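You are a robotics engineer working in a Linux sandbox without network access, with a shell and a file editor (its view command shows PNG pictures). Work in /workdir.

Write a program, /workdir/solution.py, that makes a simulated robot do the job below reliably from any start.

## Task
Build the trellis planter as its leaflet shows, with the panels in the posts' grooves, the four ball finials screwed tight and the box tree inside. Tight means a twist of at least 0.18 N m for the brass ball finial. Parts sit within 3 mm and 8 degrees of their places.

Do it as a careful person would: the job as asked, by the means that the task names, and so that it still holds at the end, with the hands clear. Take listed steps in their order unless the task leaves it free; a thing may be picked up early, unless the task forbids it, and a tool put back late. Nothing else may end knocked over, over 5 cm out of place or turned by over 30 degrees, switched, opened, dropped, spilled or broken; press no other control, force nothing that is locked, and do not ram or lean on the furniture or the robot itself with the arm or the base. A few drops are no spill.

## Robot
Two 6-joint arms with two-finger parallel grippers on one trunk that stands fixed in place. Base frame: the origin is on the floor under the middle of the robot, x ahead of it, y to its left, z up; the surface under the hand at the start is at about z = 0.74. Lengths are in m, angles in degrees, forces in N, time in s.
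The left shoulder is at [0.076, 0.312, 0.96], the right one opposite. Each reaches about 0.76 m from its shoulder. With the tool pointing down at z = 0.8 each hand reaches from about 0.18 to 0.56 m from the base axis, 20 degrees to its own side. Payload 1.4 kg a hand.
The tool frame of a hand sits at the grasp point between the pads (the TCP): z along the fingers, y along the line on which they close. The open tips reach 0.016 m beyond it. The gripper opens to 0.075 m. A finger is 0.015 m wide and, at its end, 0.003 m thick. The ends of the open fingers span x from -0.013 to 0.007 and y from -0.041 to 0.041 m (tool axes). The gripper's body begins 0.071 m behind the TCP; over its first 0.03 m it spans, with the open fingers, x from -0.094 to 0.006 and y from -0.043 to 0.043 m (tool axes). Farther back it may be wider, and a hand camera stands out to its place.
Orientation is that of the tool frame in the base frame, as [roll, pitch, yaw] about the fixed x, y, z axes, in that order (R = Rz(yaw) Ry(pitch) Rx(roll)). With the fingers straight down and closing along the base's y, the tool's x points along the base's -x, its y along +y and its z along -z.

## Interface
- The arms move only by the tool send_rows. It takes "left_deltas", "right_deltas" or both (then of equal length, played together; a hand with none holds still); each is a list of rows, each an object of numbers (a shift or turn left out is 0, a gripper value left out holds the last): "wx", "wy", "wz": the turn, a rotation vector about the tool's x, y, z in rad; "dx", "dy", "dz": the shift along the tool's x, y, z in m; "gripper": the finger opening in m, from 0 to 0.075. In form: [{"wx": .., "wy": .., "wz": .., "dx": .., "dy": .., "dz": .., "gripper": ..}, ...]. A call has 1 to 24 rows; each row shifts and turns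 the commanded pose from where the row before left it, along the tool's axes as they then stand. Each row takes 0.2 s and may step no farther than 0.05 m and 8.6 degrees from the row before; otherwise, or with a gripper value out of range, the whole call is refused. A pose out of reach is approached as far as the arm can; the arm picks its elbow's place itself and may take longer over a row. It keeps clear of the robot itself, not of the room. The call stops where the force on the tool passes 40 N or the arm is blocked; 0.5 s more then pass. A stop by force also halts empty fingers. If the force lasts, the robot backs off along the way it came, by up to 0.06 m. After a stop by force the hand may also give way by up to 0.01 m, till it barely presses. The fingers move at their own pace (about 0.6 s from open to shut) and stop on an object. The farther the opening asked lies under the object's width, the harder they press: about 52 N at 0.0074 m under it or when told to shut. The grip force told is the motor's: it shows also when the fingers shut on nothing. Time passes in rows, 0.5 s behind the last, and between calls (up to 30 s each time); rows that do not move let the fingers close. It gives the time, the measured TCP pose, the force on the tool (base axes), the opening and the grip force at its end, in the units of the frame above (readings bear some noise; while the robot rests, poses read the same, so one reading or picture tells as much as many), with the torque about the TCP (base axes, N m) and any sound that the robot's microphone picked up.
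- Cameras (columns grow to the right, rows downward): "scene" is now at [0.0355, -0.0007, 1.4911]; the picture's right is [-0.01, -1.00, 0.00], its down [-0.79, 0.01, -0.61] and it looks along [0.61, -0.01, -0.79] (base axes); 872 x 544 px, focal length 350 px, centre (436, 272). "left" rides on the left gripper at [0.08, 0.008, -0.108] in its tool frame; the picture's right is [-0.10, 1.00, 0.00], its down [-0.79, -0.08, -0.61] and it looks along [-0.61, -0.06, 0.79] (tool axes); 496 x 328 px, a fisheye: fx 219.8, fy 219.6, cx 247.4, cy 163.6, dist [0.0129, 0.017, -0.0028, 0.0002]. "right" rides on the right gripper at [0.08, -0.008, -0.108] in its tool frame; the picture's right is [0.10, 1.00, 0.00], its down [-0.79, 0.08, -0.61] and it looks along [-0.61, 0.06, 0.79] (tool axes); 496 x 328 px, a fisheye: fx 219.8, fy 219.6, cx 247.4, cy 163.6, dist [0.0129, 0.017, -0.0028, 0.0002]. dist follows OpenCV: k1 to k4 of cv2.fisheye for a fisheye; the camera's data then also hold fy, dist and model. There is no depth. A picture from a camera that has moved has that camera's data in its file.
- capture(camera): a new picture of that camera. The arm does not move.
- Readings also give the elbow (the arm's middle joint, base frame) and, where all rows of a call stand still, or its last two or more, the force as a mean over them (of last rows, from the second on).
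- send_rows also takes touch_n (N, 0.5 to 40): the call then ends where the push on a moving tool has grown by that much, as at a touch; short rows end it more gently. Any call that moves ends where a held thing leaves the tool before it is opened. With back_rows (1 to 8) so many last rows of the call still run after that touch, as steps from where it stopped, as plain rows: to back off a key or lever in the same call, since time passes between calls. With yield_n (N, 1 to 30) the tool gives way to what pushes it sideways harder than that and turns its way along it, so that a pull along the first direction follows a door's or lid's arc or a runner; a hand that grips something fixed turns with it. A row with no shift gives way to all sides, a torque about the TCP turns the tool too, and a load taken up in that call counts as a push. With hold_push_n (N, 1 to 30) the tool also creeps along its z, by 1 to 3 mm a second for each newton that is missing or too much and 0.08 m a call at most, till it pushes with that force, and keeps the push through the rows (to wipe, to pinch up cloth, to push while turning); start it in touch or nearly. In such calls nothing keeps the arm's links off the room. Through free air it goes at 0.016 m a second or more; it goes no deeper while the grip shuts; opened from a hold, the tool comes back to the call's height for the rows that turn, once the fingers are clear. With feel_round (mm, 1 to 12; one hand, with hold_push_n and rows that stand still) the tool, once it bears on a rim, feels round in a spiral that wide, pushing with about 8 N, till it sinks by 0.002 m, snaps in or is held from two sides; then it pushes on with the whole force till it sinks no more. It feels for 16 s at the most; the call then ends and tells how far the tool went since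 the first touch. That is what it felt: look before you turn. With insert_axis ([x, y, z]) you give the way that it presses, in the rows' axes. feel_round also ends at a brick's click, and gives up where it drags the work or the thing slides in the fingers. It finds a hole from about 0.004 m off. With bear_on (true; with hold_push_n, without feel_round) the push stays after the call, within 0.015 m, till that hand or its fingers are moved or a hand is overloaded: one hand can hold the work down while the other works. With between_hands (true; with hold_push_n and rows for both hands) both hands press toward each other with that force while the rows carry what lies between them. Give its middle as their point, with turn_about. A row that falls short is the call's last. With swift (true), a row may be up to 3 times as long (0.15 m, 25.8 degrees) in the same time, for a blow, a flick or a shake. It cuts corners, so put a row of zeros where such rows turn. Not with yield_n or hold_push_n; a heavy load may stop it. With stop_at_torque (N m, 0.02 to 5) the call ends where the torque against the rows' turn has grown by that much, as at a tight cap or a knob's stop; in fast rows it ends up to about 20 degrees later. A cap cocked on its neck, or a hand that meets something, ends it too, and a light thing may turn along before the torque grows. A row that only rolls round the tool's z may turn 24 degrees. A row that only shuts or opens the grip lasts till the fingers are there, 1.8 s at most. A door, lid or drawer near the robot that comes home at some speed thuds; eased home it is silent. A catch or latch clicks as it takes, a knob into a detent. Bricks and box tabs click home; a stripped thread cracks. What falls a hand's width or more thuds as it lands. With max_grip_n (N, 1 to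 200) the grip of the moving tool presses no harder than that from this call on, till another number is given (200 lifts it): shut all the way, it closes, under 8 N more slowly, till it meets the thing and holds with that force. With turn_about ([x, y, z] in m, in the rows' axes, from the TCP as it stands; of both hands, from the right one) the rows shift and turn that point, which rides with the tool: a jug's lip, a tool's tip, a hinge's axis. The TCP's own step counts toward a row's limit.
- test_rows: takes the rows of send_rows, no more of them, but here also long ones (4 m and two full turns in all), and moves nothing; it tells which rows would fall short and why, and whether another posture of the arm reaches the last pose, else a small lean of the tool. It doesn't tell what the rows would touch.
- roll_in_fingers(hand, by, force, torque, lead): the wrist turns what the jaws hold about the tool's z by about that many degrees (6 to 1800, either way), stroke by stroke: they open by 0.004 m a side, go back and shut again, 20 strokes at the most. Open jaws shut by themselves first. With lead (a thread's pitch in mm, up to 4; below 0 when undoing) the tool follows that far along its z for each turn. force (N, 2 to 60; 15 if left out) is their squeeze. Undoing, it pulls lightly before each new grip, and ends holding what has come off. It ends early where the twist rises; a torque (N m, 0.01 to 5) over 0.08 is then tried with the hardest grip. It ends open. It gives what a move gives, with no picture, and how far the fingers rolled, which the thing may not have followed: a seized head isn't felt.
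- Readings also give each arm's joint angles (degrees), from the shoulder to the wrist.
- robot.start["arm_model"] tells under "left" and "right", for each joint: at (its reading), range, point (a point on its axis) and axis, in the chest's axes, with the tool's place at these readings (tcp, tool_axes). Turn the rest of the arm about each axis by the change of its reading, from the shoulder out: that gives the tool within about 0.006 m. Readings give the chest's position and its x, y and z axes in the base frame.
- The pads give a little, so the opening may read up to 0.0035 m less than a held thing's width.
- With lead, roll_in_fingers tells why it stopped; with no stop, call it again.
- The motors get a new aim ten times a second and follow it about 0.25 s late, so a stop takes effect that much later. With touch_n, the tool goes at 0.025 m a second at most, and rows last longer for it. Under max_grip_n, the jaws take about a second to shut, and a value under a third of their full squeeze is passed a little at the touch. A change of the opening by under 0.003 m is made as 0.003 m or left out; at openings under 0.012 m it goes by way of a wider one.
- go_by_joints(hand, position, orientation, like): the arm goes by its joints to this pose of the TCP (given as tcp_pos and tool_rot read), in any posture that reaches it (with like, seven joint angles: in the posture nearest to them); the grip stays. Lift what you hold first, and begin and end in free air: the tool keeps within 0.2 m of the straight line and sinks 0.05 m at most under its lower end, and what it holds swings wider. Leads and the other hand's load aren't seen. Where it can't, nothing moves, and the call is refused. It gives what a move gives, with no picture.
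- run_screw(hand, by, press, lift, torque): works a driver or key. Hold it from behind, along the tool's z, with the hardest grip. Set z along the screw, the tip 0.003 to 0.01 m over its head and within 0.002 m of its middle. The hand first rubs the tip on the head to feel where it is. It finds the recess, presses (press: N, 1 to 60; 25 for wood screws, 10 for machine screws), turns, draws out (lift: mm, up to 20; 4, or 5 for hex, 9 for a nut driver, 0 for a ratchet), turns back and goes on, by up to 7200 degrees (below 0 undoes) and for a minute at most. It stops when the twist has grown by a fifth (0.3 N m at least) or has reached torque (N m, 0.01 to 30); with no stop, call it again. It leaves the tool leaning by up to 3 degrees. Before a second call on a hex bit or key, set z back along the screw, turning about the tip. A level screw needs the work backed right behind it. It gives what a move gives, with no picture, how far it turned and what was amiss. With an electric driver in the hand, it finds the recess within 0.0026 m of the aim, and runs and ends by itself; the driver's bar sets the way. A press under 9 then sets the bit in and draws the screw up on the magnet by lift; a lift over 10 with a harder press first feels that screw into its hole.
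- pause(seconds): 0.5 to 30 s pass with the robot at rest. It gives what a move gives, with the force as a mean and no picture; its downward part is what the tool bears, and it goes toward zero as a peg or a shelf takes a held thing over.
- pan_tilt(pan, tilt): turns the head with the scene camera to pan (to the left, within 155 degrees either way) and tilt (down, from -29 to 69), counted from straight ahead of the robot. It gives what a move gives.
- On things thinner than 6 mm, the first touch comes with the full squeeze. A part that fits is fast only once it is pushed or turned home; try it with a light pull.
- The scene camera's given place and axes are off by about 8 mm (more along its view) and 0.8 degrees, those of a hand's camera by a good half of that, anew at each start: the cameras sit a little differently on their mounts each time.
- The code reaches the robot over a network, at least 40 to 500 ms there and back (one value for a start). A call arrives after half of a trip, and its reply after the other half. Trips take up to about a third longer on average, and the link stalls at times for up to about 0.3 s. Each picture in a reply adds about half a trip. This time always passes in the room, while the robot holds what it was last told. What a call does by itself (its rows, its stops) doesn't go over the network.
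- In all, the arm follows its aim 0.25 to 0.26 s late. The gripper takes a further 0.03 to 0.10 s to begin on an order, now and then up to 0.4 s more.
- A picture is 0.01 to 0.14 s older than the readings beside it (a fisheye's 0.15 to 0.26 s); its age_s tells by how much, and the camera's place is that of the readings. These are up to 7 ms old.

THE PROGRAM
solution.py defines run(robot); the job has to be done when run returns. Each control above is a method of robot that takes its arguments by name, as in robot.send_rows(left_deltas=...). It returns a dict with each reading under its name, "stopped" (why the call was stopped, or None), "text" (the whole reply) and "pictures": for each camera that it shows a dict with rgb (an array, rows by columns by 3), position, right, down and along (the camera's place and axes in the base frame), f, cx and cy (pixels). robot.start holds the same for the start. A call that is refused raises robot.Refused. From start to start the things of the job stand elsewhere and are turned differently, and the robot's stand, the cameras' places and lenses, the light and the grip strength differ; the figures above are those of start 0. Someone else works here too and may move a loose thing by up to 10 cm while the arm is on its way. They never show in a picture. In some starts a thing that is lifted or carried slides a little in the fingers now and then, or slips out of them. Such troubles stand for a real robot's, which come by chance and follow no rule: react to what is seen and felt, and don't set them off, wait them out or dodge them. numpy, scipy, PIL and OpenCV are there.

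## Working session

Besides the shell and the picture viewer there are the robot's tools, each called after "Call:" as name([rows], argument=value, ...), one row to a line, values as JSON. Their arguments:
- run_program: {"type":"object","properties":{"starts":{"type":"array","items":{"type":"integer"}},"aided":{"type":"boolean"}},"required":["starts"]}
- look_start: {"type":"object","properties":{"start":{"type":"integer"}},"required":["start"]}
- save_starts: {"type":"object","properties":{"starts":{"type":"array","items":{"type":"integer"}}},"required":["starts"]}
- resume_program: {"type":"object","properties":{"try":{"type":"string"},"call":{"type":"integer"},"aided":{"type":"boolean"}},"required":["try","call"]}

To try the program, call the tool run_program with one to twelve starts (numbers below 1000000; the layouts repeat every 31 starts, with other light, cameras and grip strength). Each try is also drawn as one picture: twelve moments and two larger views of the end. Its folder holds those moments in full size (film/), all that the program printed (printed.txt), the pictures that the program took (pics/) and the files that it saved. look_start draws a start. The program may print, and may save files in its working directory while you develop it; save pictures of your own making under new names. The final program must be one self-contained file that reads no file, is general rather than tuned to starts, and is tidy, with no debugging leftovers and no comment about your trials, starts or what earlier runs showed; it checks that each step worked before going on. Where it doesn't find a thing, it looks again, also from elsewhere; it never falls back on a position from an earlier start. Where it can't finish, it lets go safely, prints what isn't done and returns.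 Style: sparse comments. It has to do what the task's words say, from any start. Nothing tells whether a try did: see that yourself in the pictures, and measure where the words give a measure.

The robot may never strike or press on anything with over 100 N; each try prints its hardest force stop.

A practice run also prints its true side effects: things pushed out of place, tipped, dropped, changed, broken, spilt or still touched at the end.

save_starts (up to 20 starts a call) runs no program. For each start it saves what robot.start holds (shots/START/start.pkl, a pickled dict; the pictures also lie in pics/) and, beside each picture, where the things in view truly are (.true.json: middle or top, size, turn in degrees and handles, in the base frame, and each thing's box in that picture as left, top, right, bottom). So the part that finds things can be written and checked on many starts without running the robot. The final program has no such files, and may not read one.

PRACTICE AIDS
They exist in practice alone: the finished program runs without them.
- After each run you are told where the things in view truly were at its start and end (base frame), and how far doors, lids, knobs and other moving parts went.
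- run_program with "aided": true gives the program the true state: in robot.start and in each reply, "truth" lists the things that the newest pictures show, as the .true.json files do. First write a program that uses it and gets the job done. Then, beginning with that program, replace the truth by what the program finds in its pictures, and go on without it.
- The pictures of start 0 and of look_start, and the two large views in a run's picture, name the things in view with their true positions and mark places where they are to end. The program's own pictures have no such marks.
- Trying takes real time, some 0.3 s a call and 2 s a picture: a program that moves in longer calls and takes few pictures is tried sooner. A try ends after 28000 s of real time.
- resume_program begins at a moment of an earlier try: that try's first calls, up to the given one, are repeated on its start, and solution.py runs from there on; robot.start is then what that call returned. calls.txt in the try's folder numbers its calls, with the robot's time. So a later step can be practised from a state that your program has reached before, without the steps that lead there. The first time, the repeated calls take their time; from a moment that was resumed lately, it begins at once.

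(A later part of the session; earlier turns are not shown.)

```bash
cd /workdir && cat src/h_build.py
```

```text
# ---------------------------------------------------------------- the job

BUILD_SPOT, BUILD_SPREAD = np.array([0.32, 0.025]), np.array([0.005, 0.012])
ROD_GRIP, ABOVE_RODS, ABOVE_STUDS = 75 * MM, 78 * MM, STUD_TOP + 13 * MM
HAULED = (doubt((2, 1, 2), (1.5, 2.5, 4)), 0.0), (doubt((4, 2, 4), (3, 5, 8)), 0.08)
CLEARANCES = {'post': 2.0 * MM, 'panel': 1.2 * MM, 'rim': 1.3 * MM, 'finial': 1.2 * MM}
STUD_LEAD, TREE_LIFT = 5.5 * MM, RIM_TOP - SLAB_TOP + 0.045
SCREW_TORQUE, LEAST_TURNS = 0.26, 4.5
PATIENCE = 50


def corner(index, height):
    """A pose on one of the base's rods; a post there has its grooves facing its neighbours."""
    return turn('z', 90 * index) @ shift(-ROD_OFFSET, -ROD_OFFSET, height)


def side_of(index):
    return turn('z', 90 * index) @ shift(0, -ROD_OFFSET, SLAB_TOP)


class Fitting:
    """A held part's way into its seat on the base, and the search for the hole."""

    def __init__(self, arm, base, seat):
        self.arm, self.part, self.base, self.seat, self.watchers = arm, arm.held, base, seat, [arm]
        self.part.homes[1:] = [Frame(base, seat)]
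        self.aside, self.drift = np.zeros(3), np.zeros(3)
        self.spots = table_grid((-6 * MM, 6.1 * MM), (-6 * MM, 6.1 * MM), MM / 2) * [1, 1, 0]
        ahead = unit(self.goal(0)[:3, 0] * [1, 1, 0])
        self.odds = (1 + (self.spots @ ahead / (3 * MM)) ** 2 + (self.spots @ np.cross(UP, ahead) / (2 * MM)) ** 2) ** -2

    @property
    def offset(self):
        return self.part.at - (self.base.pose @ self.seat)[:3, 3]

    @property
    def height(self):
        return self.offset[2]

    def goal(self, height):
        """The tool's pose that holds the part this far above its seat."""
        return shift(*self.aside + height * UP) @ self.base.pose @ self.seat @ self.arm.hold

    def missed(self):
        """Notes that the hole is not where the part stands. Aims at the likeliest place left, allowing for the arm's drift."""
        gaps = np.linalg.norm((self.spots - self.offset)[:, :2], axis=1)
        self.odds *= 1 - 0.8 * np.exp(-(gaps / CLEARANCES[self.part.kind]) ** 2)
        self.drift += 0.4 * (np.clip(self.offset - self.aside, -4 * MM, 4 * MM) * [1, 1, 0] - self.drift)
        self.aside = self.spots[self.odds.argmax()] - self.drift

    def lower(self, height):
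        """Goes down for as long as the part follows. Returns whether it came that low."""
        while self.height > height + 2 * MM:
            before = self.height
            self.arm.line(self.goal(max(before - 25 * MM, height)), free=False, speed=0.01)
            if self.height > before - MM:
                break
        return self.height < height + 8 * MM


class Builder(Searcher):

    def __init__(self, robot):
        super().__init__(robot)
        self.turns, self.tight, self.site, self.shaken = {}, [], None, False

    def loose(self, kind):
        return [thing for thing in self.things if thing.kind == kind and thing.parent is not self.base]

    def prepare(self):
        for arm in self.arms.values():
            self.park(arm)
            self.calibrate(arm)
        self.survey()

    # -------- the base

    def plan_slide(self):
        """A way for the base across the table to where both hands reach all over it."""
        step, grid = 0.01, table_grid((0.22, 0.72), (-0.25, 0.25), 0.01)
        others = np.vstack([thing.skin for thing in self.things if thing not in self.group(self.base)])
        others = np.unique(others[:, :2].round(2), axis=0)
        room = np.abs(grid[:, None, :2] - others).max(2).min(1) - 86 * MM
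        room = np.minimum(room, grid[:, 0] - 70 * MM - self.table_edge)
        toll = 1 + np.maximum(25 - room / MM, 0) ** 2 / 60
        lengths = np.linalg.norm(grid[:, None] - grid, axis=2) / step
        graph = np.where(lengths < 2.3, lengths * (toll + toll[:, None]) / 2, 0)
        start = np.linalg.norm(grid - self.base.at, axis=1).argmin()
        cost, previous = dijkstra(graph, indices=start, return_predecessors=True)
        route = [(cost + toll + (((grid[:, :2] - BUILD_SPOT) / BUILD_SPREAD) ** 2).sum(1)).argmin()]
        while route[0] != start:
            route.insert(0, previous[route[0]])
        return grid[route]

    def askew(self):
        return wrap(yaw_of(self.base.pose), 90)

    def off_site(self, slack=1.0):
        return np.linalg.norm(self.site - self.base.at) > 0.015 * slack or abs(self.askew()) > 10 * slack

    def plan_pull(self, route):
        spots = list(route[::-2][::-1][1:]) + [route[-1]] * 2
        turns = np.minimum(6.0 * np.arange(1, len(spots) + 1), abs(self.askew())) * np.sign(self.askew())
        legs = [standing(*spot, yaw_of(self.base.pose) - by) for spot, by in zip(spots, turns)]
        way, group, options = unit(spots[:3][-1] - self.base.at), self.group(self.base), []
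        for arm, rod, quarter, lean in itertools.product(self.arms.values(), range(4), range(4), (20, 30, 40)):
            hold = corner(rod, ROD_GRIP) @ pointing(90 * quarter, lean)
            start = self.base.pose @ hold
            cost = self.strain(arm, [raised(start, ABOVE_RODS)])
            cost += self.strain(arm, [start], 0.03) if cost < UNFIT else 0
            count = 0
            while cost < UNFIT and count < len(legs) and self.strain(arm, [legs[count] @ hold], 0.03, group) < 22:
                count += 1
            if count >= 2:
                lever = (start[:3, 3] - self.base.at) / ROD_OFFSET
                drift = np.sign(np.cross(lever, way)[2])
                cost += 3 * drift * self.askew() - 8 * lever @ way - 4 * min(count, 6) + lean / 10
                options.append((cost, (arm, hold, legs[:count], drift)))
        return self.cheapest(options)

    def pull(self, arm, hold, legs, drift):
        """Pulls the base by one rod and turns it square, till another rod should take over."""
        self.reach_for(arm, self.base, hold, 0.04, ABOVE_RODS * UP)
        arm.grip(0)
        if arm.gap < 5 * MM:
            raise Trouble('the fingers missed the rod')
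        self.attach(arm, self.base, inv(hold))
        lead = np.zeros(6)
        try:
            for leg in legs:
                lead = arm.haul(leg @ hold, lead)
                self.track(self.picture(arm), arm.palm, self.group(self.base), HAULED)
                if drift * self.askew() > 7 or apart(leg, self.base.pose)[0] > 0.05:
                    break
        finally:
            self.let_go(arm, None, levelled(self.base.pose), doubt((5, 5, 0.3), (0.1, 0.1, 3)), 0.04)
            arm.rise(ABOVE_RODS)
        self.look(arm, self.base)

    def slide_base(self):
        for _ in range(10):
            route = self.plan_slide()
            self.site = route[-1]
            if not self.off_site():
                return
            self.pull(*self.plan_pull(route))
        raise Trouble('the base does not come within reach')

    # -------- fitting a held part

    def watch(self, fit):
        """Brings the free hand to where its camera sees the face of a panel above its grooves."""
        arm, place = self.other(fit.arm), self.base.pose @ fit.seat
        busy = KDTree(np.vstack([self.hand_points(fit.arm, fit.goal(height)) for height in (0, 0.07, 0.14)]))
        spot, options = apply(place, POST_LENGTH * UP), []
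        for way in itertools.product(range(-45, 46, 15), (35, 45, 55), (0.12, 0.15), (-0.7, -0.35, 0, 0.35, 0.7)):
            pose = self.sighting(arm, spot, *way)
            sight = spot - apply(pose, arm.camera.local[:3, 3])
            gap = busy.query(self.hand_points(arm, pose)[::3])[0].min() / MM
            cost = 100 * np.linalg.norm(sight) - 30 * abs(unit(sight) @ place[:3, 1]) + max(75 - gap, 0) ** 2 / 30
            options.append((cost + self.strain(arm, [pose], FULL_OPENING) if gap > 45 else UNFIT, pose))
        pose = self.cheapest(options)
        if fit.part.at[1] * SIGN[fit.arm.side] < 0.2:
            self.park(fit.arm)
        self.fly(arm, pose, FULL_OPENING)
        arm.line(pose)
        fit.watchers.append(arm)

    def check(self, fit):
        for arm in fit.watchers:
            self.look(arm, self.base, fit.arm)

    def approach(self, arm, seat, height):
        fit = Fitting(arm, self.base, seat)
        if fit.part.kind == 'panel':
            self.watch(fit)
        self.fly(arm, fit.goal(height))
        arm.line(fit.goal(height))
        self.check(fit)
        return fit

    def leave(self, fit, lift=0.045, spread=SEATED):
        """Lets go, draws the hand back and checks that the part sits where it should."""
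        part = fit.part
        try:
            self.let_go(fit.arm, self.base, fit.seat, spread)
            fit.arm.rise(lift)
            seen = max(agreement([Edges(self.look(arm, self.base), part, self.screens()).measure(1.4)]) for arm in fit.watchers)
            if seen < 0.44 or not in_place(part.local[:3, 3] - fit.seat[:3, 3]):
                raise Trouble(f'the {part.kind} does not sit in its place')
        except Trouble:
            self.mistrust(part)
            raise

    def slide_in(self, arm, seat, entry, release=MM):
        """Lowers a part over rods or into grooves, which it first meets `entry` above its seat."""
        hover = max(entry + 20 * MM, ABOVE_STUDS - seat[2, 3])
        fit = self.approach(arm, seat, hover)
        for _ in range(10):
            arm.line(fit.goal(hover), fit.goal(entry + 11 * MM), free=False)
            self.check(fit)
            if fit.height < entry + 18 * MM:
                arm.line(fit.goal(entry + 4 * MM), fit.goal(entry - 9 * MM), free=False)
                self.check(fit)
            if fit.height < entry - 4 * MM and tilt_of(fit.part.pose) < 4 and fit.lower(release):
                return self.leave(fit)
            fit.missed()
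            arm.rise(hover - fit.height, free=False)
            self.check(fit)
        raise Trouble(f'the {fit.part.kind} does not go in')

    def thread_on(self, arm, seat):
        """Dabs a finial on its stud, here and there, till it sinks to the start of the thread."""
        fit = self.approach(arm, seat, STUD_LEAD + 20 * MM)
        for attempt in range(40):
            arm.line(fit.goal(STUD_LEAD + (6 if attempt % 4 else 11) * MM), free=False)
            if attempt % 4 == 0:
                self.look(arm, self.base)
            arm.line(fit.goal(STUD_LEAD + 3 * MM), fit.goal(-4 * MM), free=False)
            if fit.height < STUD_LEAD - MM:
                self.look(arm, self.base)
                if fit.height < STUD_LEAD - 3 * MM:
                    return self.leave(fit, 0.03)
            fit.missed()
        raise Trouble('the finial does not go on')

    def centre_in(self, arm, seat):
        """Lowers the tree through the rim, and sets it down again till it stands in the middle."""
        fit = self.approach(arm, seat, TREE_LIFT - 0.01)
        for height in (110 * MM, 75 * MM, 35 * MM):
            arm.line(fit.goal(height))
            self.look(arm, self.base)
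        for tolerance in np.linspace(1.3, 2.5, 12) * MM:
            for height in (9 * MM, -3 * MM):
                arm.line(fit.goal(height), free=False)
                self.look(arm, self.base)
            aside = fit.offset * [1, 1, 0]
            if fit.height < 3.5 * MM and np.linalg.norm(aside) < tolerance:
                return self.leave(fit, 0.02, doubt((2, 2, 2), (0.2, 0.2, 2)))
            fit.aside = np.clip(fit.aside - 0.4 * aside, -6 * MM, 6 * MM)
        raise Trouble('the tree does not come to the middle')

    # -------- choosing a part, a hand and a hold

    def plan(self, kind, seats, ways):
        """The nearest standing part, and the best of its ways that leaves a fitting seat for each of the rest."""
        taken = [thing.local[:2, 3] for thing in self.group(self.base) if thing.kind == kind]
        seats = [seat for seat in seats if all(np.linalg.norm(seat[:2, 3] - spot) > 0.02 for spot in taken)]
        parts = sorted((part for part in self.loose(kind) if not fallen(part)), key=lambda part: (part.stray, part.at[0]))
        table = np.full((len(parts), len(seats)), UNFIT)
        options = [list(ways(part, seats, parts[:k + 1])) for k, part in enumerate(parts)]
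        for row, choices in zip(table, options):
            for cost, index, _ in choices:
                row[index] = min(row[index], cost)
        best, self.focus = linear_sum_assignment(table)[1][0], parts[0]
        return parts[0], self.cheapest((cost, choice) for cost, index, choice in options[0] if index == best)

    def post_ways(self, post, seats, gone):
        for arm, quarter, lean in itertools.product(self.arms.values(), range(4), (10, 15, 20, 25, 30, 35)):
            hold = shift(z=POST_LENGTH - 7 * MM) @ pointing(90 * quarter, lean) @ shift(x=3 * MM)
            cost = self.grasping(arm, post, hold, gone, 0.05) + lean / 5
            for index, seat in enumerate(seats) if cost < UNFIT else ():
                place = self.base.pose @ seat @ hold
                total = cost + self.strain(arm, [raised(place, STUD_TOP - SLAB_TOP + 0.02)])
                for release in (0.002, 0.008, 0.014, 0.022) if total < UNFIT else ():
                    yield (total + self.strain(arm, [raised(place, release)], 0.04) + release * 700,
                           index, (arm, hold, seat, release))

    def panel_ways(self, panel, seats, gone):
        slants = range(-48, 49, 8) if panel.stray else range(0, 25, 4)
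        for arm, half, lean, slant in itertools.product(self.arms.values(), range(2), (0, 10, 20), slants):
            depth = (19 if abs(slant) <= 4 else 12) * MM
            hold = shift(z=PANEL_HEIGHT - depth) @ pointing(180 * half, lean) @ shift(3 * MM, 0, -16 * MM)
            hinge = shift(z=PANEL_HEIGHT - depth / 2)
            outward = np.sign((panel.at - shoulder(arm.side)) @ panel.pose[:3, 1])
            grasp = hinge @ turn('x', outward * slant) @ inv(hinge) @ hold
            cost = self.grasping(arm, panel, grasp, gone, 0.03)
            for (index, seat), flip in itertools.product(enumerate(seats), (0, 180)) if cost < UNFIT else ():
                place = self.base.pose @ seat @ turn('z', flip) @ hold
                total = cost + 2 * abs(slant) + lean / 5 + self.strain(arm, [raised(place, ABOVE_STUDS - SLAB_TOP)])
                if total < UNFIT:
                    yield (total + self.strain(arm, [place], 0.024),
                           index, (arm, hold, grasp if slant else None, seat @ turn('z', flip)))

    def rim_ways(self, rim, seats, gone):
        for arm, bar, half, lean in itertools.product(self.arms.values(), range(4), range(2), (0, 10, 20, 30)):
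            hold = turn('z', 90 * bar) @ shift(0, -57.5 * MM, MM) @ pointing(180 * half, lean) @ shift(z=-16 * MM)
            cost = self.grasping(arm, rim, hold, [rim, self.rest], 0.05)
            for quarter in range(4) if cost < UNFIT else ():
                seat = seats[0] @ turn('z', 90 * quarter)
                place = self.base.pose @ seat @ hold
                total = cost + lean / 5 + apart(place, rim.pose @ hold)[1] / 30
                yield total + self.strain(arm, [place, raised(place, 0.05)]), 0, (arm, hold, seat)

    def round_ways(self, holds, lift, part, seats, gone):
        """Ways to take a round part and set it down with the hand pointing about away from its shoulder."""
        for arm, (toll, hold), swing in itertools.product(self.arms.values(), holds, (0, -25, 25, -50, 50, -80, 80)):
            hold = turn('z', bearing(arm.side, part.at) + swing - yaw_of(part.pose)) @ hold
            cost = self.grasping(arm, part, hold, gone, 0.06)
            for (index, seat), aside in itertools.product(enumerate(seats), (0, -30, 30)) if cost < UNFIT else ():
                spot = self.base.pose @ seat
                seat = seat @ turn('z', bearing(arm.side, spot[:3, 3]) + aside - heading(spot @ hold))
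                place = self.base.pose @ seat @ hold
                total = cost + toll + (abs(swing) + abs(aside)) / 10 + self.strain(arm, [raised(place, lift)])
                yield total + self.strain(arm, [place], OPENINGS[part.kind], gone), index, (arm, hold, seat)

    # -------- the leaflet's steps

    def fetch_post(self):
        post, (arm, hold, seat, release) = self.plan('post', [corner(i, SLAB_TOP) for i in range(4)], self.post_ways)
        self.take(arm, post, hold, partial(self.slide_in, arm, seat, STUD_TOP - SLAB_TOP, release))

    def fetch_panel(self):
        panel, (arm, hold, grasp, seat) = self.plan('panel', [side_of(i) for i in range(4)], self.panel_ways)
        self.take(arm, panel, hold, partial(self.slide_in, arm, seat, POST_LENGTH), grasp)

    def fetch_rim(self):
        rim, (arm, hold, seat) = self.plan('rim', [shift(z=POST_TOP)], self.rim_ways)
        self.take(arm, rim, hold, partial(self.slide_in, arm, seat, STUD_TOP - POST_TOP))

    def fetch_finial(self):
        holds = [(lean / 5, shift(z=BALL_HEIGHT) @ pointing(0, lean) @ shift(3 * MM, 0, -6 * MM)) for lean in (0, 15, 30, 40)]
        seats = [corner(i, STUD_TOP - STUD_LEAD) for i in range(4)]
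        finial, (arm, hold, seat) = self.plan('finial', seats, partial(self.round_ways, holds, 0.03))
        self.turns[finial] = 0.0
        self.take(arm, finial, hold, partial(self.thread_on, arm, seat))

    def fetch_tree(self):
        holds = [(abs(lean - 40) / 5, shift(z=CROWN_HEIGHT) @ pointing(0, lean) @ shift(x=6 * MM)) for lean in range(20, 70, 10)]
        tree, (arm, hold, seat) = self.plan('tree', [shift(z=SLAB_TOP)], partial(self.round_ways, holds, TREE_LIFT))
        self.take(arm, tree, hold, partial(self.centre_in, arm, seat))

    def tighten(self):
        """Turns a finial down till it meets the torque twice running and goes no farther."""
        finial = min((finial for finial in self.finials if finial not in self.tight), key=lambda finial: finial.at[1])
        self.focus, options = finial, []
        for arm, lean in itertools.product(self.arms.values(), (0, 3, 6)):
            yaw = bearing(arm.side, finial.at) - yaw_of(finial.pose)
            hold = shift(z=BALL_HEIGHT) @ pointing(yaw, lean) @ shift(z=-5 * MM)
            cost = self.strain(arm, [finial.pose @ turn('z', by) @ hold for by in (-20, 0, 20)]) + lean
            options.append((cost + 100 * np.linalg.norm(shoulder(arm.side) - finial.at), (arm, hold)))
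        (arm, hold), met, stalls = self.cheapest(options), False, 0
        for _ in range(30):
            height = max(STUD_TOP - STUD_LEAD - self.turns[finial] * THREAD_PITCH, RIM_TOP)
            finial.local = levelled(finial.local, height)
            finial.homes = [Frame(self.base, finial.local)]
            self.estimate.forget(finial, doubt((0.3, 0.3, 0.5), 0))
            if apart(arm.pose, finial.pose @ hold)[0] > 0.06:
                self.clear_way(arm)
                self.fly(arm, finial.pose @ hold, OPENINGS['finial'])
            arm.line(raised(finial.pose @ hold, 0.015), opening=OPENINGS['finial'])
            self.look(arm, self.base)
            arm.settle(finial.pose @ hold)
            rolled, tight = arm.roll(1260, SCREW_TORQUE)
            self.turns[finial] += rolled / 360
            arm.grip(OPENINGS['finial'])
            stalls = stalls + 1 if rolled < 60 else 0
            if met and tight and stalls and self.turns[finial] > LEAST_TURNS:
                self.tight.append(finial)
                return arm.rise(0.03)
            if stalls > 3:
                break
            met = tight
        raise Trouble('the finial does not come tight')

    # -------- keeping on

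    def mistrust(self, part):
        """Has a part looked for again."""
        part.homes = part.homes or [Frame(part.parent, part.local)]
        part.parent, part.local, part.sure, part.stray = None, part.pose, False, True

    def free_hands(self):
        """Notes what has been dropped, opens empty fingers and lifts the hands off the work."""
        for arm in self.arms.values():
            part = arm.held
            if arm.has_dropped:
                self.detach(arm, None, levelled(part.pose), np.zeros(6))
                self.mistrust(part)
            arm.tries += 1
            arm.grip(0 if arm.held else np.clip(arm.gap + 0.012, 0.03, FULL_OPENING))
            if self.lowest(arm, arm.pose) < TABLE + 0.2:
                arm.rise(0.035, free=False)

    def regroup(self):
        self.free_hands()
        part, self.focus = self.focus, None
        if part and self.failures >= 2 and all(arm.held is not part for arm in self.arms.values()):
            self.mistrust(part)
        self.survey()
        self.shaken = False

    def pick_up(self, parts, fetch):
        """Fetches one of the parts for its seat. If none can be had as it is, one that has fallen is set right."""
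        steps = [fetch] * (not all(map(fallen, parts)))
        for part in parts:
            if part.stray and part.kind in GRIP_HEIGHTS:
                steps.insert(0 if fallen(part) and self.failures % 3 == 2 else len(steps), partial(self.stand_up, part))
        for step in steps[:-1]:
            with suppress(OutOfReach):
                return step()
        steps[-1]()

    def next_step(self):
        """What to do now, or None once the planter is finished."""
        if self.shaken:
            return self.regroup
        if not self.base.sure:
            return self.prepare
        for arm in self.arms.values():
            if arm.held:
                return arm.errand if arm.tries < 3 or arm.held.kind == 'panel' else partial(self.set_down, arm)
        bare = len(self.group(self.base)) == 1
        if self.site is None or self.off_site(1 + self.failures / 3 if bare else 3) and (bare or self.failures % 2 == 0):
            return self.slide_base
        for kind, fetch in (('post', self.fetch_post), ('panel', self.fetch_panel), ('rim', self.fetch_rim),
                            ('finial', self.fetch_finial), ('tree', self.fetch_tree)):
            parts = self.loose(kind)
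            unsure = [part for part in parts if not part.sure]
            if kind == 'tree' and len(self.tight) < len(self.finials):
                return self.tighten
            if unsure:
                return partial(self.seek, unsure[0])
            if parts:
                return partial(self.pick_up, parts, fetch)
        if not all(map(at_side, self.arms.values())):
            return self.clear_way

    def build(self):
        """Works till the planter is finished, or till too many steps in a row have brought it no further."""
        best, idle, reason = 0, 0, None
        while step := self.next_step():
            if idle > PATIENCE:
                return self.give_up(reason)
            try:
                step()
            except (Trouble, self.robot.Refused, np.linalg.LinAlgError) as trouble:
                self.shaken, self.failures, reason = True, self.failures + 1, trouble
            done, idle = len(self.group(self.base)) + len(self.tight), idle + 1
            if done > best and not self.shaken:
                best, idle, self.failures, self.focus, self.balked = done, 0, 0, None, []

    def give_up(self, reason):
        steps = [self.free_hands] + [partial(self.set_down, arm) for arm in self.arms.values() if arm.held] + [self.clear_way]
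        for step in steps:
            with suppress(Trouble, self.robot.Refused, np.linalg.LinAlgError):
                step()
        left = [f'{len(self.loose(kind))} x {kind} to fit' for kind in MASSES if self.loose(kind)]
        left += [f'{len(self.finials) - len(self.tight)} x finial to tighten'] * (len(self.tight) < len(self.finials))
        print(f'Stopped because {reason}. Not done:', ', '.join(left) or 'parking the arms')


def run(robot):
    Builder(robot).build()
```

```bash
cd /workdir && cat src/g_search.py
```

```text
# ---------------------------------------------------------------- finding parts, also fallen ones

HEAD_POSES = ((0, 62), (12, 55), (-12, 55))
SEARCH_AREA, WITHIN_REACH, FARTHEST_MOVE = ((0.2, 0.76), (-0.58, 0.58)), ((0.2, 0.68), (-0.58, 0.58)), 0.16
ANYWHERE = doubt((100, 100, 0.3), (0.1, 0.1, 3.5))
UPRIGHT = doubt((2, 2, 0.5), (0.3, 0.3, 3))
SPINS = {'post': [(turn('z', by), doubt(2.5, (4, 4, 10))) for by in range(0, 360, 30)],
         'panel': [(turn('y', by), doubt(3, 4)) for by in (0, 90)],
         'rim': [(np.eye(4), doubt(3, 3))], 'tree': [(np.eye(4), doubt(4, 4))]}
CENTRES = {'post': POST_LENGTH / 2, 'panel': PANEL_HEIGHT / 2, 'rim': 5 * MM, 'finial': BALL_HEIGHT, 'tree': 60 * MM}
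GRIP_HEIGHTS = {'post': (18 * MM, 43 * MM, 68 * MM), 'finial': (BALL_HEIGHT,), 'tree': (CROWN_HEIGHT,)}
LYING = {'post': shift(z=12 * MM) @ turn('y', 90) @ shift(z=-CENTRES['post']),
         'panel': shift(z=3 * MM) @ turn('x', 90) @ shift(z=-CENTRES['panel']),
         'finial': shift(z=13.5 * MM) @ turn('y', 80) @ shift(z=-CENTRES['finial']),
         'tree': shift(z=36 * MM) @ turn('y', 82) @ shift(z=-CENTRES['tree'])}
END_FOR_END = {'post': standing(0, 0, POST_LENGTH, 90) @ turn('x', 180),
               'panel': shift(z=PANEL_HEIGHT) @ turn('x', 180), 'rim': shift(z=10 * MM) @ turn('x', 180)}


def attitudes(kind):
    """The ways in which a part can rest on a flat top."""
    upright = {'post': 90, 'panel': 180, 'rim': 90}.get(kind, 1)
    lying = {'post': 180, 'panel': 180, 'rim': 0}.get(kind, 360)
    return ([turn('z', yaw) for yaw in range(0, upright, 15)]
            + [turn('z', yaw) @ LYING[kind] for yaw in range(0, lying, 15)])


def centre_of(part, pose=None):
    return apply(part.pose if pose is None else pose, CENTRES[part.kind] * UP)


def in_place(offset):
    return np.hypot(*offset[:2]) < 2.7 * MM and abs(offset[2]) < 4 * MM


def fallen(part):
    return part.kind in GRIP_HEIGHTS and tilt_of(part.pose) > 30


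class Searcher(Cell):

    def __init__(self, robot):
        super().__init__(robot)
        self.stations = [Frame(None, np.eye(4)) for _ in range(3)]

    def overview(self, pan, tilt):
        self.clear_way()
        self.robot.pan_tilt(pan=pan, tilt=tilt)
        picture = self.robot.capture(camera='scene')['pictures']['scene']
        self.neck.local = camera_pose(picture)
        return Overview(picture, self.eye)

    def put(self, view, root, pose, spread):
        root.local, root.pivot = pose, np.eye(4)
        self.estimate.forget(root, spread)
        self.estimate.pin(view, root, 2.0)

    def locate(self, view, root):
        """Searches the table for a thing by its colours, and confirms it by its edges."""
        span = {'rack': 360, 'tree': 2}.get(root.kind, 90)
        ways = [standing(0, 0, REST_TOP * (root is self.rim), yaw_of(root.pose) + yaw) for yaw in range(-span // 2, span // 2, 6)]
        group, before, grid = self.group(root), self.estimate.state(), table_grid(*SEARCH_AREA, 0.008)
        if root.sure:
            grid = grid[np.linalg.norm(grid - root.at, axis=1) < FARTHEST_MOVE]
        best, found = 0.5, None
        for score, pose in view.places(group, ways, grid, 4):
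            self.put(view, root, pose, ANYWHERE)
            share = self.estimate.find(view, group, self.things, best) if score > 0.25 and best < 0.8 else 0.0
            if share > best:
                best, found = share, self.estimate.state()
            self.estimate.restore(before)
        self.estimate.restore(found or before)
        return found is not None

    def locate_balls(self, view, balls):
        """Shares the brass balls that a picture shows out among the finials. Returns those that got one."""
        others = [thing for thing in self.things if thing not in balls]
        places = view.places(balls[:1], [np.eye(4)], table_grid(*SEARCH_AREA, 0.003), 12)
        places = [pose for score, pose in places if score > 0.35 and not any(
            thing.hides(self.eye.at, apply(pose, [BALL_HEIGHT * UP])) for thing in others)][:len(balls)]
        gaps = [[np.linalg.norm(ball.at - pose[:3, 3]) for pose in places] for ball in balls]
        pairs = [(i, j) for i, j in zip(*linear_sum_assignment(np.sqrt(gaps))) if gaps[i][j] < FARTHEST_MOVE or not balls[i].sure]
        for i, j in pairs:
            self.put(view, balls[i], places[j], doubt((100, 100, 0.2), 0))
        return [balls[i] for i, _ in pairs]

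    def survey(self):
        """Finds whatever stands loose on the table, looking again from other sides if need be."""
        roots = [self.base] + [self.rack] * (len(self.group(self.rack)) > 1)
        missing = roots + [thing for thing in (self.rim, self.tree) if not thing.parent and not thing.stray]
        balls = [finial for finial in self.finials if not finial.parent]
        for pan, tilt in HEAD_POSES:
            view = self.overview(pan, tilt)
            found = [thing for thing in missing if self.locate(view, thing)]
            missing = [thing for thing in missing if thing not in found]
            seen = self.locate_balls(view, balls) if balls else []
            balls = balls if len(seen) < len(balls) else []
            for thing in found + seen:
                thing.sure = True
            if not missing and not balls:
                break
        for thing in self.things:
            thing.sure &= bool(thing.parent) or not thing.stray
        if self.table_edge is None:
            self.table_edge = view.near_edge()
        if self.rim.sure and not self.rim.parent and not self.rest.sure:
            self.rest.local, self.rest.sure = levelled(self.rim.pose), True
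        for root in roots:
            if not root.sure:
                raise Trouble(f'the {root.kind} is not to be found')

    def on_ground(self, grid):
        """Puts points down on the table, or on the flat things that cover it there."""
        grid = np.atleast_2d(grid) * [1, 1, 0] + TABLE * UP
        for thing, top in ((self.rack, RACK_TOP), (self.rest, REST_TOP), (self.rack, SLAB_TOP), (self.base, SLAB_TOP)):
            points = apply(inv(thing.pose), grid) * [1, 1, 0] + (top - 3 * MM) * UP
            grid[thing.shape.hides(100 * UP, points), 2] = TABLE + top
        return grid

    def others(self, part):
        return [thing for thing in self.things if thing.sure and thing is not part]

    def peer(self, part, spot, earlier):
        """Takes a close picture of a spot, past whatever stands near and from another side than the earlier ones."""
        size, options = np.ptp(part.shape.skin, axis=0).max(), []
        height = 0.035 + max(0.7 * size, size + self.on_ground(spot)[0, 2] - spot[2])
        points, sights = spot + np.outer([0, 0.2, 0.4], size * UP), [unit(view.camera.at - spot) for view in earlier]
        for arm, aside, lift, lean in itertools.product(self.arms.values(), range(-70, 71, 35), (0, 0.05, 0.1, 0.15), (0, 20, 35)):
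            pose = self.sighting(arm, spot, aside, lean, height + lift)
            eye = apply(pose, arm.camera.local[:3, 3])
            cost = 150 * lift + abs(aside) / 10 + abs(lean - (35 if part.kind == 'finial' else 15)) / 4
            cost += sum(max(30 - 60 * np.linalg.norm(unit(eye - spot) - sight), 0) for sight in sights)
            cost += 30 * np.any([thing.hides(eye, points) for thing in self.others(part) if thing.kind in MASSES], axis=0).mean()
            options.append((cost + self.strain(arm, [pose], FULL_OPENING, [part]), (arm, pose)))
        arm, pose = self.cheapest(options)
        self.clear_way(arm)
        self.fly(arm, pose, FULL_OPENING)
        arm.line(pose)
        view = self.picture(arm, Glimpse)
        for root in (self.base, self.rack):
            if self.in_view(view, root):
                self.estimate.loosen(root, ON_TABLE[0][0])
                self.estimate.find(view, self.group(root), self.screens(), 0.5)
        return view.keep(self.estimate.forget(self.stations[len(earlier)], doubt(1.5, 0.3)), part, self.screens())

    def lay(self, part, pose, spread):
        part.local, part.pivot = pose, inv(pose) @ shift(*centre_of(part, pose))
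        self.estimate.forget(part, spread)

    def guess(self, views, part, spot):
        """The pose near a spot at which the part's colours fit the views best, and how well they do."""
        random, centre, count = self.estimate.random, CENTRES[part.kind] * UP, 16000
        points = 0.94 * (random.permutation(part.shape.skin)[:48] - centre)
        resting = random.choice(attitudes(part.kind), count)[:, :3, :3]
        turns = np.vstack([resting, Rotation.from_quat(random.normal(0, 1, (count, 4))).as_matrix()])
        places = spot + random.normal(0, 0.03, (2 * count, 3))
        for stride in (8, 6, 4, 3, 2, 1.5, 1, 1):
            world = points @ turns.transpose(0, 2, 1)
            places[:, 2] = np.maximum(places[:, 2], TABLE - world[..., 2].min(1))
            scores, widths = np.mean([view.match(world + places[:, None], stride) for view in views], axis=0)
            best = np.argsort(-scores * widths)[:120]
            pose, score = pose_of(turns[best[0]], places[best[0]]) @ shift(*-centre), scores[best[0]]
            best, steps = np.tile(best, 25), random.normal(0, stride * MM, (3000, 6)) * (np.arange(3000) >= 120)[:, None]
            places = places[best] + steps[:, :3]
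            turns = Rotation.from_rotvec(steps[:, 3:] / np.abs(points).max()).as_matrix() @ turns[best]
        return pose, score

    def suppose(self, views, part, pose, spread):
        """Fits a part to the views, changing nothing. Returns the fit's merit, its share of confirmed edges and its pose."""
        before = self.estimate.state()
        self.lay(part, pose, spread)
        for view in views:
            self.estimate.find(view, [part], view.screens, 0.0)
        sets, pose = [Edges(view, part, view.screens).measure(1.4) for view in views], part.pose
        merit = sum(edges.hits() - 0.35 * edges.extent() + 0.04 * edges.view.cover(part) for edges in sets)
        share = agreement(sets)
        self.estimate.restore(before)
        return merit, share, pose

    def possible(self, part, pose):
        """Whether a part could be there: on something, and inside nothing that is solid."""
        skin = apply(pose, part.shape.skin)
        gaps = {thing: thing.shape.distance(apply(inv(thing.pose), skin)) for thing in self.others(part)}
        gaps.update({stand: max(gaps[stand], 0) for stand in (self.rack, self.rest) if stand in gaps})
        return -6 * MM < min(skin[:, 2].min() - TABLE, *gaps.values()) < 9 * MM

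    def identify(self, views, part, pose):
        """Tries the poses that colours do not tell from this one. Returns the best, if the edges bear it out."""
        centre = centre_of(part, pose)
        if part.kind in END_FOR_END and pose[2, 2] < 0:
            pose = pose @ END_FOR_END[part.kind]
        if part.kind == 'finial':
            starts = [(way, doubt(2, 8)) for way in attitudes(part.kind)]
        else:
            starts = [(pose @ spin, spread) for spin, spread in SPINS[part.kind]]
        starts = [(shift(*centre - centre_of(part, way)) @ way, spread) for way, spread in starts]
        starts += [(home.pose, UPRIGHT) for home in part.homes if np.linalg.norm(centre_of(part, home.pose) - centre) < 0.02]
        fits = [self.suppose(views, part, *start) for start in starts]
        fits = [fit for fit in fits if fit[0] > 0 and fit[1] > 0.4 and self.possible(part, fit[2])]
        return max(fits, key=lambda fit: fit[0])[2] if fits else None

    def inspect(self, part, spot):
        """Looks at a spot from three sides. Returns whether the part is there."""
        views = []
        for _ in self.stations:
            views.append(self.peer(part, spot, views))
            pose, score = self.guess(views, part, spot)
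            if score < 0.3:
                return False
            spot = centre_of(part, pose)
        pose = self.identify(views, part, pose)
        if pose is not None:
            self.interpret(part, pose)
        return part.sure

    def interpret(self, part, pose):
        """Decides whether a part that was found again sits in one of its homes, stands or lies."""
        self.lay(part, pose, doubt(3, 3))
        part.sure, centre = True, centre_of(part)
        for home in part.homes:
            if home.parent and tilt_of(pose) < 7 and in_place(centre - centre_of(part, home.pose)):
                part.parent, part.local, part.pivot = home.parent, home.local, np.eye(4)
                self.estimate.forget(part, SEATED)
                return
        upright = standing(*self.on_ground(centre)[0], yaw_of(pose))
        if np.abs(apply(upright, part.shape.skin) - part.skin).max() < 6 * MM:
            self.lay(part, upright, UPRIGHT)

    def seek(self, part):
        """Finds a part that is not where it should be: where its colour shows, else where it was, else anywhere."""
        view = self.overview(*HEAD_POSES[self.failures % len(HEAD_POSES)]).without(self.others(part))
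        places = view.places([part], attitudes(part.kind), self.on_ground(table_grid(*WITHIN_REACH, 0.006)), 6)
        places.sort(key=lambda place: min(np.linalg.norm(place[1][:3, 3] - part.at), 0.5) - place[0])
        spots = [centre_of(part, pose) for score, pose in places if score > 0.45][:3] + [part.at]
        for home in part.homes:
            spots.insert(0 if np.linalg.norm(home.at - part.at) < 0.02 else len(spots), home.at)
        spots += sorted(table_grid((0.28, 0.65), (-0.42, 0.43), 0.14), key=lambda spot: np.linalg.norm(spot - part.at))[:6]
        for spot in self.on_ground(spots):
            with suppress(OutOfReach):
                if self.inspect(part, spot):
                    return
        raise Trouble(f'the {part.kind} is not to be found')

    # -------- standing parts up

    def free_spots(self, arm, part):
        grid = table_grid((0.3, 0.56), (-0.44, 0.45), 0.04)
        grid = grid[np.linalg.norm((grid - shoulder(arm.side))[:, :2], axis=1) < 0.5]
        points = np.vstack([thing.skin for thing in self.things if thing is not part])
        room = np.linalg.norm(grid[:, None, :2] - points[:, :2], axis=2).min(1) - np.abs(part.shape.skin[:, :2]).max()
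        return distinct(grid[np.argsort(-room)][:max((room > 0.05).sum(), 4)], 1.0, 0.07, 10)

    def landings(self, arm, part, hold, spots):
        """Costs and poses for setting a part down: upright, or else lying handier for the next try."""
        ways = [np.eye(4)] + [END_FOR_END['post']] * (part.kind == 'post')
        ways += [LYING[part.kind] @ turn('z', 90 * k) for k in range(4) if part.kind in GRIP_HEIGHTS]
        ways = [way for way in ways if (way @ hold)[2, 2] < -0.5 and abs((way @ hold)[2, 1]) < 0.3]
        for way, spot, yaw in itertools.product(ways, spots, range(0, 360, 20)):
            pose = standing(*spot, yaw) @ way
            if arm.margin(pose @ hold) > 4:
                cost = self.strain(arm, [pose @ hold], OPENINGS[part.kind], [part]) + self.strain(arm, [raised(pose @ hold, 0.06)])
                if abs(way[2, 2]) < 0.5 and cost < UNFIT:
                    again = shift(*apply(pose, GRIP_HEIGHTS[part.kind][-1] * UP)) @ pointing(yaw + 180, 42)
                    cost += 100 + max(20 - arm.margin(again), 0)
                yield cost, pose

    def set_down(self, arm):
        """Puts the held part on a free spot of the table, if need be just as it hangs."""
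        part, spots = arm.held, self.free_spots(arm, arm.held)
        options = list(self.landings(arm, part, arm.hold, spots))
        for spot in spots:
            tool = shift(*spot) @ pointing(bearing(arm.side, spot), 15)
            tool = raised(tool, TABLE - self.lowest(arm, tool))
            options.append((500 + self.strain(arm, [tool], OPENINGS[part.kind]), tool @ inv(arm.hold)))
        pose = self.cheapest(options)
        self.fly(arm, pose @ arm.hold)
        for height in (0.04, 0.012):
            arm.line(raised(pose, height) @ arm.hold)
            with suppress(Trouble):
                self.look(arm)
        arm.line(raised(pose, -3 * MM) @ arm.hold, free=False, speed=0.01)
        part.sure, part.stray, part.homes = False, True, []
        self.let_go(arm, None, pose, doubt(3, 3))
        arm.rise(0.05)

    def stand_up(self, part):
        """Moves a part to a free spot. One that lies is taken at such a slant that the wrist can turn it upright."""
        spots, options = {arm: self.free_spots(arm, part) for arm in self.arms.values()}, []
        rolls, skews = range(0, 360, 5), (0, -20, 20, -45, 45, -65, 65)
        if part.kind == 'post':
            rolls, skews = range(0, 360, 90), (0,) if fallen(part) else (0, 90)
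        level = max((turn('z', roll) @ turn('y', -tilt_of(part.pose)) for roll in rolls), key=lambda T: (part.pose @ T)[2, 2])
        for arm, height, half, skew, lean in itertools.product(
                self.arms.values(), GRIP_HEIGHTS[part.kind], (0, 180), skews, (-35, -28, 0, 20, 35, 42, 50)):
            hold = shift(z=height) @ level @ pointing(half + skew, lean) @ shift(3 * MM, 0, -6 * MM)
            options.append((self.grasping(arm, part, hold, [part], 0.06) + abs(skew) / 2, arm, hold))
        options = [(cost + min((toll for toll, _ in self.landings(arm, part, hold, spots[arm])), default=UNFIT), (arm, hold))
                   for cost, arm, hold in options if cost < UNFIT]
        arm, hold = self.cheapest(options)
        self.take(arm, part, hold, partial(self.set_down, arm))
```

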